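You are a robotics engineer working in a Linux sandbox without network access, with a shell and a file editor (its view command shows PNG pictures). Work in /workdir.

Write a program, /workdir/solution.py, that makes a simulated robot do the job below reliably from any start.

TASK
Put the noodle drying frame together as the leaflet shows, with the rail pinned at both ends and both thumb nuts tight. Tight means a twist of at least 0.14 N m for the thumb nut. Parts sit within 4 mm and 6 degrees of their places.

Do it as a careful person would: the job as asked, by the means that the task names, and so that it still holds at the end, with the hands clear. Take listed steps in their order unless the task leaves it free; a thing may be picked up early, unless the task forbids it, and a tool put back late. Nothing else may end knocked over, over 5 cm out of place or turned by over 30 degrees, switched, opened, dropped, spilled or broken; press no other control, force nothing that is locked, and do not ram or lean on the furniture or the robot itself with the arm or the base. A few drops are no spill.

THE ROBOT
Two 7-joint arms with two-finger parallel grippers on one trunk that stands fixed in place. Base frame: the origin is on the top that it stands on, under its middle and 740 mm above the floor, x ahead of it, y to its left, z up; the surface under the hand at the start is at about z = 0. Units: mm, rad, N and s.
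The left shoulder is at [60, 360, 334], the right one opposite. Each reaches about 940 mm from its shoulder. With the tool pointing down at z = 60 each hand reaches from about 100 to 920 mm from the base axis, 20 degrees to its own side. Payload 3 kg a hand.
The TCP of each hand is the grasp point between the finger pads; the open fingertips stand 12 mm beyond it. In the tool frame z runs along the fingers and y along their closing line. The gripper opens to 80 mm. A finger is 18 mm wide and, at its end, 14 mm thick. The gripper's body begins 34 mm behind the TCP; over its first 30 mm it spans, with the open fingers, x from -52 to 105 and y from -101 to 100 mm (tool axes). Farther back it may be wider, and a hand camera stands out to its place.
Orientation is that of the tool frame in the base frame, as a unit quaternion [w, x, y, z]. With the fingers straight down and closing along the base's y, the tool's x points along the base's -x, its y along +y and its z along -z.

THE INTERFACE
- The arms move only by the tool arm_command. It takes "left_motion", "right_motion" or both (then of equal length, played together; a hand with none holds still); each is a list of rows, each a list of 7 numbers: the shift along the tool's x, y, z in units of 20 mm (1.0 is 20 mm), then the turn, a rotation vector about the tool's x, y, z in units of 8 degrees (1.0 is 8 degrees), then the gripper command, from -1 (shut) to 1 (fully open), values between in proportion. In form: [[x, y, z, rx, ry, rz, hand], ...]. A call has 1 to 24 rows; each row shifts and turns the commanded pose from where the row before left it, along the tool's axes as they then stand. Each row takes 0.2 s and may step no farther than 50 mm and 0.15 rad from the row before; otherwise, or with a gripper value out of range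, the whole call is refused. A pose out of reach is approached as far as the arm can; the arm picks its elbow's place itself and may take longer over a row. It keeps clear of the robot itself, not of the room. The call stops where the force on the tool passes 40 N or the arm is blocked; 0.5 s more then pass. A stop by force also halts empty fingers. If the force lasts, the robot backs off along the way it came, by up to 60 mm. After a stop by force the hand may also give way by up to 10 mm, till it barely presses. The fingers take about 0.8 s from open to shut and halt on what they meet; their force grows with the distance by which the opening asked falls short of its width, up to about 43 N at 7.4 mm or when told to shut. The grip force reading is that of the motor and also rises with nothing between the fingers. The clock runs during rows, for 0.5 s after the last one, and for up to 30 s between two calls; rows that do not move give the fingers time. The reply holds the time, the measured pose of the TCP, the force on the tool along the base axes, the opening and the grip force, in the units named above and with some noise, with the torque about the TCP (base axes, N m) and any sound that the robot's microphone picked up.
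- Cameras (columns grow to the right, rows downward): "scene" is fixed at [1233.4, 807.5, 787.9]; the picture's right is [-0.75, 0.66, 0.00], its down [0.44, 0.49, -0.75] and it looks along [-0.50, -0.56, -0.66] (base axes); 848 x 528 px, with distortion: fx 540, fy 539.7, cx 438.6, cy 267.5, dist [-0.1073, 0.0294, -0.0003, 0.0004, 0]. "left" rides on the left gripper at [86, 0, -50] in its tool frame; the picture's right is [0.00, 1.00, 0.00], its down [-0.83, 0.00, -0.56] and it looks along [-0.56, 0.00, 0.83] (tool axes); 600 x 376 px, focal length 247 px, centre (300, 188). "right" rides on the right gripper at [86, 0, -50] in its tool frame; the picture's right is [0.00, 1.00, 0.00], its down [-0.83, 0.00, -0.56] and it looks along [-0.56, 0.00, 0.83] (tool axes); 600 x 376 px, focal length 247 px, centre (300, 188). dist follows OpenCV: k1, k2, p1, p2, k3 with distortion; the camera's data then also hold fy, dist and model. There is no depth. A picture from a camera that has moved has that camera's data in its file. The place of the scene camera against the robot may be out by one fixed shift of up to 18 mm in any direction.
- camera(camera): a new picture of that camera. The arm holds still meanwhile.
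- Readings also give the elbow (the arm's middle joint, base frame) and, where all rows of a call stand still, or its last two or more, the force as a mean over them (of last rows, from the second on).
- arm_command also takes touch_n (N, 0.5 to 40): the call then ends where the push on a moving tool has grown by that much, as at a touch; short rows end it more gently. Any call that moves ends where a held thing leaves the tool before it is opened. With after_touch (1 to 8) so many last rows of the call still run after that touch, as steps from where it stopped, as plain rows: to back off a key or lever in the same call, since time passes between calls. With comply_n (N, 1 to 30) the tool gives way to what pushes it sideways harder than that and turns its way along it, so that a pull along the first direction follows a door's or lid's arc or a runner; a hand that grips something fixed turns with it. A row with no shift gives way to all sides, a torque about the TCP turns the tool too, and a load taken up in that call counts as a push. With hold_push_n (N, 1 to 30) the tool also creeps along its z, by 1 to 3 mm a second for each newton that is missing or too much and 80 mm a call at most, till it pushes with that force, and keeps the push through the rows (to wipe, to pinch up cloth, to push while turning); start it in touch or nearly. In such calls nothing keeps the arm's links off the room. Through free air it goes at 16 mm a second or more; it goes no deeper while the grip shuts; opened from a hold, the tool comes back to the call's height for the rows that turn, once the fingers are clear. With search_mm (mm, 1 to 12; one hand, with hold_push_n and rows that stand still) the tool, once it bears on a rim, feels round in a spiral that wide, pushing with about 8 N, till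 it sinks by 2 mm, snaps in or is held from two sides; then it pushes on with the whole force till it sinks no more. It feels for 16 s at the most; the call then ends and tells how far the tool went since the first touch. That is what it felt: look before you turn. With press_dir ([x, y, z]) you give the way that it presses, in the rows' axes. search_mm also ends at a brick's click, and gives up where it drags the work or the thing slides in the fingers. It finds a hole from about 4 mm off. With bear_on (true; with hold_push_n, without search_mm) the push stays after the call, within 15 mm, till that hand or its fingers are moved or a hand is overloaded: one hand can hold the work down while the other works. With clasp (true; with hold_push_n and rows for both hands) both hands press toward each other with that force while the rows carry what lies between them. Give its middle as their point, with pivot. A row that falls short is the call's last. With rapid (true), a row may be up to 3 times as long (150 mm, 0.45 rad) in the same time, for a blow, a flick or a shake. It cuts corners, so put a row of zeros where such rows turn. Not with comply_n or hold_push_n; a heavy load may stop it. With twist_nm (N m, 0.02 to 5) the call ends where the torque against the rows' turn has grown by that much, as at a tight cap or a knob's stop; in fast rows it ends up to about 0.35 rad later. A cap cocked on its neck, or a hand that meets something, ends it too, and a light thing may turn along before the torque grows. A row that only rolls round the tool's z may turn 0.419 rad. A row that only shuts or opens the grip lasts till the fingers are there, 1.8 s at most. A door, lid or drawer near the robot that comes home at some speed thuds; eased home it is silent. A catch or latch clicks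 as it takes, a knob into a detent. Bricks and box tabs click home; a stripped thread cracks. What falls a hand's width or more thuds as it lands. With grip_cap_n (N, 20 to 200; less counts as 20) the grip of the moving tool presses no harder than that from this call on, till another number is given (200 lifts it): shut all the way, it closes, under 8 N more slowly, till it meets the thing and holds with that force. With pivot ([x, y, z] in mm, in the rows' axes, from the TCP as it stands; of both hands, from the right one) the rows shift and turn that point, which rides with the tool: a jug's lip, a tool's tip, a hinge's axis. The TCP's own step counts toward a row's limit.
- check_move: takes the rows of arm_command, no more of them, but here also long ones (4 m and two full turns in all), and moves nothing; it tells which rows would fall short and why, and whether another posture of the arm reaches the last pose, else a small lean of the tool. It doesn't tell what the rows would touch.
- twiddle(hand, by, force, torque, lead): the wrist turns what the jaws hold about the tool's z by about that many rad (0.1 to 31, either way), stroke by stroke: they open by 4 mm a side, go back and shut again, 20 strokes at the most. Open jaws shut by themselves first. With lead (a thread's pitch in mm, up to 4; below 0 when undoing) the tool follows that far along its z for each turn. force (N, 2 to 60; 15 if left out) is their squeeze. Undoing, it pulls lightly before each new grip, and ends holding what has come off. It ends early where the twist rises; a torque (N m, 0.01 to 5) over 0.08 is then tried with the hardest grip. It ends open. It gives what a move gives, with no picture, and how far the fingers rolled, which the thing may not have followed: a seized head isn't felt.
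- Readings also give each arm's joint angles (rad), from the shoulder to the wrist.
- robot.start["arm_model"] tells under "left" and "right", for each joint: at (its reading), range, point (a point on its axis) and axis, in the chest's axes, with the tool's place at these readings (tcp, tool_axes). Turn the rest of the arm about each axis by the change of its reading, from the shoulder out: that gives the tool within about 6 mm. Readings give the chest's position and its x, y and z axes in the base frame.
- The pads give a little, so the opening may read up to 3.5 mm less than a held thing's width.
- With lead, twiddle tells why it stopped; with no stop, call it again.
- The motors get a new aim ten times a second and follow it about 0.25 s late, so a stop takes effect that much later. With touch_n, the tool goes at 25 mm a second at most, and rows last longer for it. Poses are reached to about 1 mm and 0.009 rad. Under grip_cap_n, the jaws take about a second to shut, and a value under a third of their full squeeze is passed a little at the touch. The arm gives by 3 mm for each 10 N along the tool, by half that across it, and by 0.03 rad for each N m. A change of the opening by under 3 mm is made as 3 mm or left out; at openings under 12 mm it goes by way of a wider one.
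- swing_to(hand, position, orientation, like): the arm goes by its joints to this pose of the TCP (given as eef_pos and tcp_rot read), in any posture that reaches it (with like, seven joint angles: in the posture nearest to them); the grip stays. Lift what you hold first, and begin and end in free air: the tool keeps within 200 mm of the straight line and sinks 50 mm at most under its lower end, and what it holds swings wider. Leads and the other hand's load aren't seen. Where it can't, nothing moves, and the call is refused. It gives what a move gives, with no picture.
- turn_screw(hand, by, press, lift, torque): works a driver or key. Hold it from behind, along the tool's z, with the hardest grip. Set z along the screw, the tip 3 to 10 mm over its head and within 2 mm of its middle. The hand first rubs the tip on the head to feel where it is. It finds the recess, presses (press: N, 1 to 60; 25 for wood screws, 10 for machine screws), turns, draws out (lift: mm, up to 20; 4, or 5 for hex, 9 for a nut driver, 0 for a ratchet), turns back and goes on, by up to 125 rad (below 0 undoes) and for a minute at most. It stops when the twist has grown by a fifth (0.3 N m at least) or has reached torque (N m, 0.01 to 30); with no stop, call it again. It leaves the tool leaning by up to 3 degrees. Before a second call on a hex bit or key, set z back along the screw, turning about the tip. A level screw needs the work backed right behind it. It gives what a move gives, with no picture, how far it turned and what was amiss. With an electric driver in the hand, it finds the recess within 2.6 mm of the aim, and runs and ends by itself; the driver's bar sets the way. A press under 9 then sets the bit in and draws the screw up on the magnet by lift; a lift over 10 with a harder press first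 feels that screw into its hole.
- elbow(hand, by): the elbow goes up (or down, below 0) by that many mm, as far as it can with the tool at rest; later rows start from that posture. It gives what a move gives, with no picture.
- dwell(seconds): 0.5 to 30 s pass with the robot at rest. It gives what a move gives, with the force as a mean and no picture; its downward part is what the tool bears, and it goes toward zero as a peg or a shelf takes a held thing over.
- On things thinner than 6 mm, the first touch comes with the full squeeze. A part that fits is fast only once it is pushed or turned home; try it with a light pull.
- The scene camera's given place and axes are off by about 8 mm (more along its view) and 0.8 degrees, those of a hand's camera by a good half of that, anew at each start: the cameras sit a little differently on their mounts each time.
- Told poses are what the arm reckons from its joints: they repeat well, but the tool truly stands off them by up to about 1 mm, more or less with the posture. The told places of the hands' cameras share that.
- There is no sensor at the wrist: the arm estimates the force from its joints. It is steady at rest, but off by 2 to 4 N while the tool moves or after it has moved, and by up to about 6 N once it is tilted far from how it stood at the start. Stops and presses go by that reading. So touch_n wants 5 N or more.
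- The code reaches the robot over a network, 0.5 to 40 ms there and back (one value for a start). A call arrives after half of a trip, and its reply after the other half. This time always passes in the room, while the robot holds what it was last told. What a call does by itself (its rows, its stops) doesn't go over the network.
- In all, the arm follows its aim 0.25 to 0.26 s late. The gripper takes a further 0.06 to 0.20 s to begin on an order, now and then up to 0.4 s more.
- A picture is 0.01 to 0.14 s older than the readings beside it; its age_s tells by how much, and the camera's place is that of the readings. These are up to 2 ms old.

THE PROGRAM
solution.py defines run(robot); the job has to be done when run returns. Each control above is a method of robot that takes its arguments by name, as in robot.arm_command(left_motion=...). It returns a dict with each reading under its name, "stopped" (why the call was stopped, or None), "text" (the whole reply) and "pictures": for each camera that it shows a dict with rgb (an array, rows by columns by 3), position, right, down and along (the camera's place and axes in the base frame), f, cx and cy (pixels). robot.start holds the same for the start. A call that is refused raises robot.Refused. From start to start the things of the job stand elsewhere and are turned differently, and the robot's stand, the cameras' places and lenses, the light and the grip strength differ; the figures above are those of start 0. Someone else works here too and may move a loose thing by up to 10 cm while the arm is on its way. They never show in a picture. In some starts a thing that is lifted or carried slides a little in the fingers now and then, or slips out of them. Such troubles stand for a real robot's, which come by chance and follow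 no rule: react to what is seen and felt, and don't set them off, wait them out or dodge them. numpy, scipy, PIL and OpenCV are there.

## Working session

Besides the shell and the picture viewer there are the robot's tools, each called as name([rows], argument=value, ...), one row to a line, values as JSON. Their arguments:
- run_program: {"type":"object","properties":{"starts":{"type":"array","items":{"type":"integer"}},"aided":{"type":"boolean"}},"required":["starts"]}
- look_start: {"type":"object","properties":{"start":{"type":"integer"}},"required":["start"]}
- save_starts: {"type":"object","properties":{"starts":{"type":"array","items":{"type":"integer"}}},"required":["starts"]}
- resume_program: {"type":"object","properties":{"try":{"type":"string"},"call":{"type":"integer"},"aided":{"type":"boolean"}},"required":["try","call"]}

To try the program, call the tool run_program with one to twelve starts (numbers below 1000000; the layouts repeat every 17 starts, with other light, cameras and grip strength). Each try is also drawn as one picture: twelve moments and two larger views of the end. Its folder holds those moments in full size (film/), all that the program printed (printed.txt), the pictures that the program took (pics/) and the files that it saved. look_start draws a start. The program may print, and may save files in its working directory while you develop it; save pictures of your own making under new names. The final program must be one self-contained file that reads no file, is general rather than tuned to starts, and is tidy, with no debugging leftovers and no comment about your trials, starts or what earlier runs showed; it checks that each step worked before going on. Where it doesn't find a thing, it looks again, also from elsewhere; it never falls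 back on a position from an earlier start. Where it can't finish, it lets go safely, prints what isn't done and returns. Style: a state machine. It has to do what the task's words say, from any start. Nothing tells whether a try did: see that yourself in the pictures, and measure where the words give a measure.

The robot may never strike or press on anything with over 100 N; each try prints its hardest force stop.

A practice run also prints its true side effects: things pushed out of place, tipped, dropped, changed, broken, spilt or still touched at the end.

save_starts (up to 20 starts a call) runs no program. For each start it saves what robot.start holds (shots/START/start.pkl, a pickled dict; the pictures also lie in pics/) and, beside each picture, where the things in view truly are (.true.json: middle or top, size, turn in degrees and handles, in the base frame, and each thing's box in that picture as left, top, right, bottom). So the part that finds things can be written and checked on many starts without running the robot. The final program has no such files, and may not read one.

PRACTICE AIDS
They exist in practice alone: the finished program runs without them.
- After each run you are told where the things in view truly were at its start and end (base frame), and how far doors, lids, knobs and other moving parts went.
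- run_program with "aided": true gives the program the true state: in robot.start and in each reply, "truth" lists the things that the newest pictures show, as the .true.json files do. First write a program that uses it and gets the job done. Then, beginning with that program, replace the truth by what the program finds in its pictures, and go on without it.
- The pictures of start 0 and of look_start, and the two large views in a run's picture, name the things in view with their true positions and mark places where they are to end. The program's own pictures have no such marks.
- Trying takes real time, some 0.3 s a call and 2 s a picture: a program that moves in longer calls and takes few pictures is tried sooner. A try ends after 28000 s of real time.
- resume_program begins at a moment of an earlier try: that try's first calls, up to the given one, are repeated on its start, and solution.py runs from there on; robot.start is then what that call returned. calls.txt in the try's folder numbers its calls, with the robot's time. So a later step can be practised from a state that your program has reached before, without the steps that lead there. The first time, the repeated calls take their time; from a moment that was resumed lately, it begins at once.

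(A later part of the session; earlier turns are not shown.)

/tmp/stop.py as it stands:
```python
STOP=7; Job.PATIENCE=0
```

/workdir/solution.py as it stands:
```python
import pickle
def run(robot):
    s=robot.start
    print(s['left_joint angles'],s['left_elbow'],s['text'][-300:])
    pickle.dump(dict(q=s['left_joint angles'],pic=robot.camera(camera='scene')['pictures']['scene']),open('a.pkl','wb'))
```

```bash
cd /workdir && wc -l src/* && cat go.sh build.py harness.py xj.py
```

```text
  171 src/a_geometry.py
  268 src/b_shapes.py
  209 src/c_fitting.py
  225 src/d_finding.py
  223 src/e_arm.py
  101 src/f_hands.py
  202 src/g_cell.py
  239 src/h_picking.py
  221 src/i_joining.py
   70 src/j_job.py
 1929 total
#!/bin/bash
# go.sh STOP [ck.pkl] [PATIENCE]
cd /workdir; echo "STOP=$1; Job.PATIENCE=${3:-2}" > /tmp/stop.py; python3 build.py xj.py /tmp/stop.py ${2#-}
"""build.py                       -> final solution.py
   build.py exp.py [ck_x.pkl]     -> solution.py = sources + dev harness + experiment files (+ embedded checkpoint)"""
import glob,sys,base64,zlib,pickle
src='\n\n'.join(open(f).read().rstrip('\n')+'\n' for f in sorted(glob.glob('/workdir/src/*.py')))
if len(sys.argv)>1:
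    src+='\n\nCK=None\n'+open('/workdir/harness.py').read()
    for f in sys.argv[1:]:
        if f.endswith('.pkl'):
            src+='\nCK=%r\n'%base64.b64encode(zlib.compress(open(f,'rb').read())); print('resume at call',pickle.load(open(f,'rb'))['call'])
        else: src+='\n\n'+open(f).read()
compile(src,'solution.py','exec')
open('/workdir/solution.py','w').write(src); print(len(src.splitlines()),'lines')
import pickle,time as _time
np.set_printoptions(precision=2,suppress=True,linewidth=200)
LOG=open('log.txt','w',buffering=1)
def log(*a): print(*a,file=LOG)
class Spy:
    def __init__(s,robot): s._r=robot; s.start=robot.start; s.Refused=robot.Refused; s.n=0; s.truth={}; s.time=0; s.last=robot.start; s.note(robot.start)
    def note(s,r):
        if r.get('truth'): s.lasttruth=r['truth']
    def __getattr__(s,k):
        f=getattr(s._r,k)
        def g(**a):
            try: r=f(**a)
            except s.Refused as e:
                log('REFUSED',k,e,np.round(a.get('position',0)),np.round(a.get('like',0),2),s.last.get(a.get('hand','left')+'_joint angles')); raise
            s.n+=1; s.note(r)
            if k=='camera':
                log(f'#{s.n} camera',a['camera']); s.pic=r['pictures'][a['camera']]
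            else:
                s.last=r
                h=a.get('hand') or ('left' if 'left_motion' in a else 'right')
                ex={x:(np.round(y,2).tolist() if isinstance(y,(list,float)) else y) for x,y in a.items() if x not in('hand','position','orientation','like','left_motion','right_motion')}
                if k=='arm_command': ex['rows']=len(a[h+'_motion'])
                if k=='swing_to': ex['dq']=round(float(np.abs(np.array(a['like'])-r[h+'_joint angles']).max()),3)
                log(f"#{s.n} t={r['time']:.1f} {k[:5]} {h[0]} {r[h+'_eef_pos']} F{r[h+'_ft_force']} gap {r[h+'_finger_gap']}",ex,r['stopped'] or '')
                extra=[l for l in r['text'].split('\n') if l and not l.startswith(('left_','right_','time','chest','truth'))]
                if extra: log('    ',' | '.join(extra)[:400])
            return r
        return g
def keep(view,name,**more):
    d=dict(rgb=view.rgb,focal=view.focal,centre=view.centre,dist=view.distortion,mount=view.mount.local,owner=view.mount.parent,tools={k:n.local for k,n in view.tools.items()},bulk=(view.bulk.poses,view.bulk.halves,view.bulk.radii),**more)
    pickle.dump(d,open(name+'.pkl','wb'))
import base64,zlib
_N=[0]
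_oldpic=Workplace.picture
def _pic(self,camera):
    v=_oldpic(self,camera); _N[0]+=1; v.name=f'v{_N[0]:03d}{camera[0]}'; log('   =',v.name); VIEWS.append((v,self)); return v
VIEWS=[]
Workplace.picture=_pic
def dump_state(w):
    idx={id(p):k for k,p in enumerate(w.parts)}
    return dict(parts=[(p.kind,p.local.copy(),idx.get(id(p.parent),p.parent if isinstance(p.parent,str) else None),{k:v for k,v in vars(p).items() if k not in('kind','local','parent','shape')}) for p in w.parts],
        hands={n:dict(mount=h.mount.local,told=h.told_mount,aim=h.aim,opening=h.opening,parked=h.parked,held=h.held_width,load=idx.get(id(h.load))) for n,h in w.hands.items()},scene=w.scene_mount.local,colours=w.table_colours,bare=np.packbits(w.bare_table))
def flush():
    for v,w in VIEWS: keep(v,v.name,state=dump_state(w))
    VIEWS.clear()
_oldcall=Hand.call
def _call(self,control,**a):
    flush(); return _oldcall(self,control,**a)
Hand.call=_call
def checkpoint(w,name,**more):
    r=w.robot; st={k:v for k,v in r.start.items() if k not in('pictures','truth','text')}
    st['pictures']={c:{k:v for k,v in p.items() if k!='rgb'} for c,p in r.start['pictures'].items()}
    pickle.dump(dict(state=dump_state(w),start=st,call=r.n,last={k:v for k,v in r.last.items() if k not in('pictures','truth','text')},**more),open(f'ck_{name}.pkl','wb')); log('CHECKPOINT',name,'call',r.n,'cpu',round(_time.process_time(),1))
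def load_state(w,s):
    w.parts=[Part(k,T) for k,T,_,_ in s['parts']]
    for p,(_,_,par,ex) in zip(w.parts,s['parts']): p.parent=w.parts[par] if isinstance(par,int) else par; vars(p).update(ex)
    for p in w.parts:
        if p.parent is not None and p.anchor is None: p.anchor=p.local if isinstance(p.parent,str) else shift(np.sign(p.local[0,3])*POST_X,0,PLANK_TOP)
    w.plank=next((p for p in w.parts if p.kind=='plank'),None)
    for n,d in s['hands'].items():
        h=w.hands[n]; h.mount.local,h.told_mount,h.aim,h.opening,h.parked=d['mount'],d['told'],d['aim'],d['opening'],d['parked']; h.held_width=d.get('held',0); h.load=None if d['load'] is None else w.parts[d['load']]
    w.scene_mount.local=s['scene']; w.table_colours=s['colours']; w.bare_table=np.unpackbits(s['bare'])[:w.bare_table.size].reshape(w.bare_table.shape)>0; w.unseen=Boxes()
def resumed(robot):
    ck=pickle.loads(zlib.decompress(base64.b64decode(CK))); robot.start=ck['start']; robot.n=ck['call']; robot.last=ck['last']
    w=Workplace(robot); w.read(ck['last']); load_state(w,ck['state']); _N[0]=ck['call']; return w,ck
def slots_of(w):
    slots=frame_slots(w.plank)
    for s in slots:
        if s.host.part is not None:
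            c=[p for p in w.parts if p.kind==s.kind and isinstance(p.parent,Part) and length(p.world()[:3,3]-s.seat()[:3,3])<14]
            s.part=c[0] if c else None
    return slots
def truths(robot,*names): return [(t['name'],t['centre'],{k:v for k,v in t.items() if k not in('name','centre','box','size')}) for t in getattr(robot,'lasttruth',[]) if any(n in t['name'] for n in names)]
def six(T): return np.r_[T[:3,3],np.degrees(spin_of(T))].round(2)
_oldread=Workplace.read
TRACK=[]
def _read(self,reply):
    _oldread(self,reply); TRACK.append((getattr(self.robot,'n',0),{n:(h.joints,h.gap) for n,h in self.hands.items()}))
    if 'leant' in reply.get('text','') or reply.get('stopped'):
        for n,h in self.hands.items():
            g=h.arm.link_bulk(h.joints).gaps(self.obstacles(),60)
            if g.min()<30: log('   near',n,h.joints.tolist(),g.round(0))
Workplace.read=_read
def run(robot):
    robot=Spy(robot)
    try:
        if CK:
            w,ck=resumed(robot); job=Job.__new__(Job); job.place=w; job.slots=slots_of(w); job.slot=job.plan=None; job.troubles=0; state=job.choose
        else: job=Job(robot); state=job.survey
        old=Job.choose; seen=[None]
        def choose(self):
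            n=sum(s.part is not None for s in self.slots)
            if n!=seen[0]:
                if seen[0] is not None or not CK: checkpoint(self.place,'%02d'%n)
                seen[0]=n
            if n>=STOP: return None
            return old(self)
        Job.choose=choose
        if CK: state=job.choose
        job.run(state)
    finally: flush()
```

```bash
cd /workdir && cat src/a_geometry.py src/b_shapes.py
```

```text
import functools
import itertools
from types import SimpleNamespace

import cv2
import numpy as np
from scipy.spatial import cKDTree
from scipy.spatial.transform import Rotation

# ----------------------------------------------------------------------------
# Geometry: poses are 4 x 4 matrices, lengths are mm, angles are degrees
# ----------------------------------------------------------------------------

X, Y, Z = np.eye(3)
HANDS = ("left", "right")


def unit(v):
    v = np.asarray(v, float)
    return v / np.maximum(np.linalg.norm(v, axis=-1, keepdims=True), 1e-12)


def length(v):
    return float(np.linalg.norm(v))


def pose(rotation=None, position=(0, 0, 0)):
    T = np.eye(4)
    if rotation is not None:
        T[:3, :3] = rotation
    T[:3, 3] = position
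    return T


def shift(x, y=None, z=None):
    return pose(None, x if y is None else (x, y, z))


def spin(vector):
    """Rotation matrix of a rotation vector in radians."""
    return cv2.Rodrigues(np.asarray(vector, float))[0]


def spin_of(R):
    """Rotation vector in radians of a rotation matrix or pose."""
    return Rotation.from_matrix(R[:3, :3]).as_rotvec()


def turn(axis, degrees):
    return pose(spin(unit(axis) * np.radians(degrees)))


def about(point, T):
    """The motion T carried out about a point instead of the origin."""
    return shift(point) @ T @ shift(-np.asarray(point, float))


def inverse(T):
    return pose(T[:3, :3].T, -T[:3, :3].T @ T[:3, 3])


def carry(T, points):
    return np.asarray(points, float) @ T[:3, :3].T + T[:3, 3]


def angle_between(a, b):
    return float(np.degrees(np.arccos(np.clip(unit(a) @ unit(b), -1, 1))))


def apart(A, B):
    """Distance and angle between two poses."""
    return length(A[:3, 3] - B[:3, 3]), np.degrees(length(spin_of(inverse(A) @ B)))


def blend(A, B, s):
    R = A[:3, :3] @ spin(s * spin_of(inverse(A) @ B))
    return pose(R, (1 - s) * A[:3, 3] + s * B[:3, 3])


def heading(v):
    return float(np.degrees(np.arctan2(v[1], v[0])))


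def aligned(a, b):
    """The smallest turn that takes the direction a into b."""
    axis = np.cross(unit(a), unit(b))
    return turn(axis, angle_between(a, b)) if length(axis) > 1e-9 else pose()


class Boxes:
    """Oriented boxes: poses (..., n, 4, 4) of their middles, half sizes (n, 3) and
    the radii (n) by which they are padded all round."""

    def __init__(self, poses=(), halves=(), radii=0.0):
        self.poses = np.asarray(poses, float) if len(poses) else np.zeros((0, 4, 4))
        self.halves = np.asarray(halves, float).reshape(-1, 3)
        self.radii = np.zeros(len(self.halves)) + radii

    def __len__(self):
        return len(self.halves)

    @classmethod
    def spanning(cls, *spans, rounded=0.0):
        """From ((x0, x1), (y0, y1), (z0, z1)) ranges."""
        spans = np.array(spans, float)
        halves = np.abs(np.diff(spans, axis=2)[..., 0]) / 2
        return cls([shift(s.mean(1)) for s in spans], halves - rounded, rounded)

    @classmethod
    def capsule(cls, a, b, radius):
        a, b = np.asarray(a, float), np.asarray(b, float)
        way = (b - a) * (1 if b[2] >= a[2] else -1)
        return cls([shift((a + b) / 2) @ aligned(Z, way)], [(0, 0, length(way) / 2)], radius)

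    @classmethod
    def joined(cls, groups):
        groups = [g for g in groups if len(g)]
        if not groups:
            return cls()
        return cls(np.concatenate([g.poses for g in groups], axis=-3),
                   np.concatenate([g.halves for g in groups]), np.concatenate([g.radii for g in groups]))

    def moved(self, T):
        return Boxes(T[..., None, :, :] @ self.poses, self.halves, self.radii)

    def grown(self, by):
        return Boxes(self.poses, self.halves, self.radii + by)

    def hide(self, points, eye):
        """Which of the points are hidden from the eye by these boxes."""
        if not len(self) or not len(points):
            return np.zeros(len(points), bool)
        R, c, half = self.poses[:, :3, :3], self.poses[:, :3, 3], self.halves + self.radii[:, None]
        middle = points.mean(0)
        way = middle - eye
        s = np.clip((c - eye) @ way / (way @ way), 0, 1)
        reach = np.linalg.norm(points - middle, axis=1).max() + np.linalg.norm(half, axis=1)
        near = np.linalg.norm(eye + s[:, None] * way - c, axis=1) < reach
        R, c, half = R[near], c[near], half[near, None]
        start = (eye - c)[:, None] @ R
        step = (points - eye) @ R
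        step = np.where(np.abs(step) < 1e-9, 1e-9, step)
        a, b = (-half - start) / step, (half - start) / step
        enter, leave = np.minimum(a, b).max(2), np.maximum(a, b).min(2)
        return ((enter < leave) & (enter > 0) & (enter < 1)).any(0)

    def gaps(self, other, limit=40.0):
        """Least separation of each of these boxes from the others, at most limit."""
        poses = self.poses.reshape(-1, 4, 4)
        result = np.full(len(poses), float(limit))
        if not len(self) or not len(other):
            return result.reshape(self.poses.shape[:-2])
        index = np.arange(len(poses)) % len(self)
        halves, radii = self.halves[index], self.radii[index]
        reach = np.linalg.norm(halves, axis=1) + radii + limit
        for T, half, radius in zip(other.poses, other.halves, other.radii):
            offset = (poses[:, :3, 3] - T[:3, 3]) @ T[:3, :3]
            outside = np.sign(offset) * np.maximum(np.abs(offset) - half, 0)
            i = np.flatnonzero(np.einsum("nk,nk->n", outside, outside) < (reach + radius) ** 2)
            if not len(i):
                continue
            A = poses[i, :3, :3].transpose(0, 2, 1) @ T[:3, :3]
            B = np.broadcast_to(np.eye(3), A.shape)
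            crossed = np.cross(A[:, :, None], B[:, None]).reshape(-1, 9, 3)
            axes = np.concatenate([A, B, crossed, outside[i, None]], axis=1)
            norms = np.linalg.norm(axes, axis=2)
            gap = (np.abs(axes @ offset[i, :, None])[..., 0] - np.abs(axes) @ half
                   - (np.abs(axes @ A.transpose(0, 2, 1)) @ halves[i, :, None])[..., 0])
            gap = np.where(norms > 1e-3, gap / np.maximum(norms, 1e-3), -np.inf).max(1)
            result[i] = np.minimum(result[i], gap - radii[i] - radius)
        return result.reshape(self.poses.shape[:-2])
# ----------------------------------------------------------------------------
# Models of the parts, each in the axes that it has in the finished frame:
# x along the plank, y across it, z up
# ----------------------------------------------------------------------------

PLANK_TOP = 28.0
POST_X = 116.0           # middle of each upright from the middle of the plank
TENON = 25.0             # length of an upright's lower tenon
WINDOW = 70.0            # height of the rail's window over the lower shoulder
SHOULDER = 170.0         # height of the upper shoulder over the lower one
NECK_TOP = 190.0         # end of the upper tenon
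STUD_TOP = 207.0
RAIL_END = 152.0
PIN_X = 134.0
SHANK = 28.0
ARM_TOP = 22.0
NOTCHES = (-92.0, -62.0, -32.0, 32.0, 62.0, 92.0)
NOTCH_FLOOR = 12.0
ROD_RADIUS = 6.0
NUT_TOP = 16.0


class Shape:
    """Edges to be matched with pictures, and boxes that stand for the solid."""

    STEP = 2.5

    def __init__(self, kind, colour):
        self.kind, self.colour = kind, colour
        self.edges = np.zeros((0, 14))   # point, tangent, both face normals, convex, smooth
        self.lathes = []
        self.solid = Boxes()             # lies within the part: what hides things
        self.hull = Boxes()              # encloses the part: what the robot avoids

    def edge(self, a, b, n1, n2, convex=True):
        a, b = np.asarray(a, float), np.asarray(b, float)
        count = max(1, int(length(b - a) / self.STEP) - 1)
        s = np.linspace(0, 1, count + 2)[1:-1, None]
        rest = np.tile(np.r_[unit(b - a), unit(n1), unit(n2), convex, False], (count, 1))
        self.edges = np.vstack([self.edges, np.hstack([a + s * (b - a), rest])])

    def prism(self, outline, axes, low, high, hole=False):
        """An anticlockwise outline in the first two axes, drawn out along the third."""
        u, v, w = np.array(axes, float)
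        outline = np.array(outline[::-1] if hole else outline, float)
        sides = np.roll(outline, -1, 0) - outline
        points = outline[:, :1] * u + outline[:, 1:] * v
        normals = unit(sides[:, 1:] * u - sides[:, :1] * v)
        for k, a in enumerate(points):
            b = points[(k + 1) % len(points)]
            self.edge(a + low * w, b + low * w, normals[k], -w)
            self.edge(a + high * w, b + high * w, normals[k], w)
            convex = sides[k - 1, 0] * sides[k, 1] > sides[k - 1, 1] * sides[k, 0]
            self.edge(a + low * w, a + high * w, normals[k - 1], normals[k], convex)

    def ring(self, T, radius, before, after, convex=True, smooth=False):
        """A circle about T's z between two faces with (radial, axial) normals."""
        a = np.linspace(0, 2 * np.pi, max(16, int(radius * 3.5)), endpoint=False)
        out = np.c_[np.cos(a), np.sin(a), 0 * a] @ T[:3, :3].T
        axis = T[:3, 2]
        rows = np.hstack([T[:3, 3] + radius * out, np.cross(axis, out),
                          before[0] * out + before[1] * axis, after[0] * out + after[1] * axis,
                          np.tile([convex, smooth], (len(a), 1))])
        self.edges = np.vstack([self.edges, rows])

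    def lathe(self, profile, T=pose()):
        """A (radius, height) profile, from the bottom up, turned about T's z."""
        profile = np.array(profile, float)
        sides = unit(np.diff(profile, axis=0))
        normals = np.c_[sides[:, 1], -sides[:, 0]]
        for k in range(1, len(sides)):
            convex = sides[k - 1, 0] * sides[k, 1] > sides[k - 1, 1] * sides[k, 0]
            self.ring(T @ shift(0, 0, profile[k, 1]), profile[k, 0], normals[k - 1], normals[k], convex,
                      smooth=sides[k - 1] @ sides[k] > 0.8)
        for (r0, h0), (r1, h1), normal in zip(profile, profile[1:], normals):
            if h1 - h0 > 1.5:
                self.lathes.append((T, r0, h0, r1, h1, normal))
                r = min(r0, r1)
                core = Boxes.spanning(*[((-a * r, a * r), (-b * r, b * r), (h0, h1))
                                        for a, b in ((.92, .38), (.7, .7), (.38, .92))])
                self.solid = Boxes.joined([self.solid, core.moved(T)])

    def fill(self, *spans):
        self.solid = Boxes.joined([self.solid, Boxes.spanning(*spans)])

    @functools.cache
    def inner_points(self):
        """Points spread evenly through the solid."""
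        random, volumes = np.random.default_rng(0), self.solid.halves.prod(1)
        boxes = random.choice(len(volumes), 160, p=volumes / volumes.sum())
        return np.array([carry(self.solid.poses[k], random.uniform(-0.95, 0.95, 3) * self.solid.halves[k])
                         for k in boxes])

    def middle(self):
        return (self.edges[:, :3].min(0) + self.edges[:, :3].max(0)) / 2

    def outline(self, eye):
        """Points, tangents, outward directions, convexity and whether they are on
        the silhouette, of the edges that face an eye (given in the part's axes)."""
        e = self.edges
        sight = eye - e[:, :3]
        front1, front2 = (sight * e[:, 6:9]).sum(1) > 0, (sight * e[:, 9:12]).sum(1) > 0
        keep = np.select([e[:, 13] > 0, e[:, 12] > 0], [front1 ^ front2, front1 | front2], front1 & front2)
        rows = [np.c_[e[:, :6], unit(e[:, 6:9] + e[:, 9:12]), e[:, 12], front1 ^ front2][keep]]
        for T, r0, h0, r1, h1, (radial, axial) in self.lathes:
            local = carry(inverse(T), eye)
            cosine = (r0 * radial - axial * (local[2] - h0)) / (radial * np.hypot(*local[:2]) + 1e-9)
            if abs(cosine) >= 1:
                continue
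            for a in np.arctan2(local[1], local[0]) + np.array([-1, 1]) * np.arccos(cosine):
                out, axis = T[:3, :3] @ (np.cos(a), np.sin(a), 0), T[:3, 2]
                start, end = (T[:3, 3] + r * out + h * axis for r, h in ((r0, h0), (r1, h1)))
                count = max(1, int((h1 - h0) / 2) - 1)
                s = np.linspace(0, 1, count + 2)[1:-1, None]
                rest = np.r_[unit(end - start), radial * out + axial * axis, 1, 1]
                rows.append(np.hstack([start + s * (end - start), np.tile(rest, (count, 1))]))
        rows = np.vstack(rows)
        return rows[:, :3], rows[:, 3:6], rows[:, 6:9], rows[:, 9] > 0, rows[:, 10] > 0


def rectangle(half_u, half_v, u=0.0, v=0.0):
    return [(u - half_u, v - half_v), (u + half_u, v - half_v),
            (u + half_u, v + half_v), (u - half_u, v + half_v)]


def mirrored(half_outline):
    return list(half_outline) + [(-u, v) for u, v in half_outline[::-1]]


def both(half):
    return -half, half


def plank_shape():
    s = Shape("plank", "brown")
    s.prism(rectangle(150, 60), (X, Y, Z), 0, PLANK_TOP)
    for side in both(1):
        s.prism(rectangle(8.5, 15.5, side * POST_X), (X, Y, Z), 0, PLANK_TOP, hole=True)
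        s.fill((both(150), (side * 15.5, side * 60), (0, PLANK_TOP)),
               ((side * (POST_X + 8.5), side * 150), both(60), (0, PLANK_TOP)))
    s.fill((both(POST_X - 8.5), both(60), (0, PLANK_TOP)))
    s.hull = Boxes.spanning((both(150), both(60), (0, PLANK_TOP)))
    return s


def upright_shape():
    s, half = Shape("upright", "pale"), 10.6
    s.prism(mirrored([(15, -TENON), (15, 0), (23, 0), (23, SHOULDER), (10, SHOULDER), (10, NECK_TOP)]),
            (Y, Z, X), -8, 8)
    s.prism(rectangle(half, half, 0, WINDOW), (Y, Z, X), -8, 8, hole=True)
    s.lathe([(3, NECK_TOP), (3, STUD_TOP), (0, STUD_TOP)])
    tenons = (both(8), both(15), (-TENON, 0)), (both(8), both(10), (SHOULDER, NECK_TOP))
    s.fill((both(8), both(23), (0, WINDOW - half)), (both(8), both(23), (WINDOW + half, SHOULDER)),
           (both(8), (half, 23), (0, SHOULDER)), (both(8), (-23, -half), (0, SHOULDER)), *tenons)
    s.hull = Boxes.spanning((both(8), both(23), (0, SHOULDER)), *tenons,
                            (both(3), both(3), (NECK_TOP, STUD_TOP)))
    return s


def rail_shape():
    s, body, tip = Shape("rail", "brown"), RAIL_END - 4, 8.4
    for a, b in itertools.product(both(1), both(1)):
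        s.edge((-body, 10 * a, 10 * b), (body, 10 * a, 10 * b), a * Y, b * Z)
        for u, v in ((Y, Z), (Z, Y)):
            taper = b * u + 0.4 * a * X
            for x, half, neighbour in ((RAIL_END, tip, a * X), (body, 10, b * u)):
                middle = a * x * X + half * b * u
                s.edge(middle - half * v, middle + half * v, neighbour, taper)
        s.ring(shift(a * PIN_X, 0, 10 * b), 4.6, (0, b), (0, b))
    s.fill((both(body), both(10), both(10)), (both(RAIL_END), both(tip), both(tip)))
    s.hull = Boxes.spanning((both(RAIL_END), both(10), both(10)))
    return s


def arm_shape():
    s, half, bevel = Shape("arm", "brown"), 6.6, 2.0
    side, lands = [(108, 0), (108, ARM_TOP - bevel), (108 - bevel, ARM_TOP)], [108 - bevel]
    for y in NOTCHES[:2:-1]:
        side += [(y + half + bevel, ARM_TOP), (y + half, ARM_TOP - bevel), (y + half, NOTCH_FLOOR),
                 (y - half, NOTCH_FLOOR), (y - half, ARM_TOP - bevel), (y - half - bevel, ARM_TOP)]
        lands += [y + half + bevel, y - half - bevel]
    side[-2:] = [(NOTCHES[3] - half, ARM_TOP)]
    s.prism(mirrored(side), (Y, Z, X), -14, 14)
    s.prism(rectangle(8.5, 10.5), (X, Y, Z), 0, ARM_TOP, hole=True)
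    for sign in both(1):
        s.fill((both(14), (sign * 10.5, sign * 108), (0, NOTCH_FLOOR)),
               (both(14), (sign * 10.5, sign * (NOTCHES[3] - half)), (0, ARM_TOP)),
               ((sign * 8.5, sign * 14), both(10.5), (0, ARM_TOP)),
               *[(both(14), (sign * a, sign * b), (0, ARM_TOP)) for a, b in zip(lands[:-1:2], lands[1::2])])
    s.hull = Boxes.spanning((both(14), both(108), (0, ARM_TOP)))
    return s


def pin_shape():
    s = Shape("pin", "red")
    s.lathe([(0, -SHANK), (3.2, -SHANK), (4, 0.9 - SHANK), (4, 0), (8, 0), (9, 1), (9, 15), (6, 20), (0, 20)])
    s.hull = Boxes.spanning((both(4), both(4), (-SHANK, 0)), (both(8.5), both(8.5), (0, 20)))
    return s


def nut_shape():
    s = Shape("nut", "brass")
    s.lathe([(0, 0), (7, 0), (7, 5.5), (12.5, 5.5), (12.5, NUT_TOP - 1), (11.5, NUT_TOP), (0, NUT_TOP)])
    s.ring(shift(0, 0, NUT_TOP - 0.8), 3.1, (0, 1), (0, 1))
    s.hull = Boxes.spanning((both(12), both(12), (0, NUT_TOP)))
    return s


def rod_shape():
    s = Shape("rod", "pale")
    s.lathe([(0, -150), (ROD_RADIUS, -150), (ROD_RADIUS, 150), (0, 150)], turn(Y, 90))
    s.hull = Boxes.spanning((both(150), both(ROD_RADIUS), both(ROD_RADIUS)))
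    return s


def block_shape():
    s = Shape("block", "blue")
    s.prism(rectangle(50, 20), (X, Y, Z), 0, 30)
    for side in both(1):
        s.ring(shift(side * 25, 0, 30), 5, (0, 1), (0, 1))
    s.fill((both(50), both(20), (0, 30)))
    s.hull = s.solid
    return s


def leaflet_shape():
    """The origin is the middle of the sheet's lower edge; the print faces along x."""
    s, lean = Shape("leaflet", "paper"), turn(Y, -30)
    sheet = carry(lean, [(0, y, z) for y, z in rectangle(210, 150, 0, 150)])
    for a, b in zip(sheet, np.roll(sheet, -1, 0)):
        out = np.cross(b - a, lean[:3, 0])
        s.edge(a, b, lean[:3, 0] + 1e-5 * out, -lean[:3, 0] + 1e-5 * out)
    s.solid = Boxes.spanning(((-2, -0.5), both(209), (1, 299))).moved(lean)
    s.hull = Boxes.joined([Boxes.spanning(((-12, 0), both(210), (0, 300))).moved(lean),
                           Boxes.spanning(((-185, 0), both(210), (0, 6)),
                                          ((-185, -110), both(210), (0, 190)))])
    return s


SHAPES = {s.kind: s for s in (plank_shape(), upright_shape(), rail_shape(), arm_shape(), pin_shape(),
                              nut_shape(), rod_shape(), block_shape(), leaflet_shape())}


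class Node:
    """A pose relative to a parent: the room (None), another node or a hand's name."""

    def __init__(self, local, parent=None):
        self.local, self.parent = local, parent
        self.anchor = None      # the middle of its leeway, if that is not where it was last seen

    def attach(self, parent, local):
        self.parent, self.local, self.anchor = parent, local, local if parent else None

    def chain(self, tools):
        parent = tools[self.parent] if isinstance(self.parent, str) else self.parent
        return [self] + (parent.chain(tools) if parent else [])

    def world(self, tools=None):
        T = np.eye(4)
        for node in self.chain(tools):
            T = node.local @ T
        return T


class Part(Node):
    def __init__(self, kind, local, parent=None):
        super().__init__(local, parent)
        self.kind, self.shape = kind, SHAPES[kind]
```

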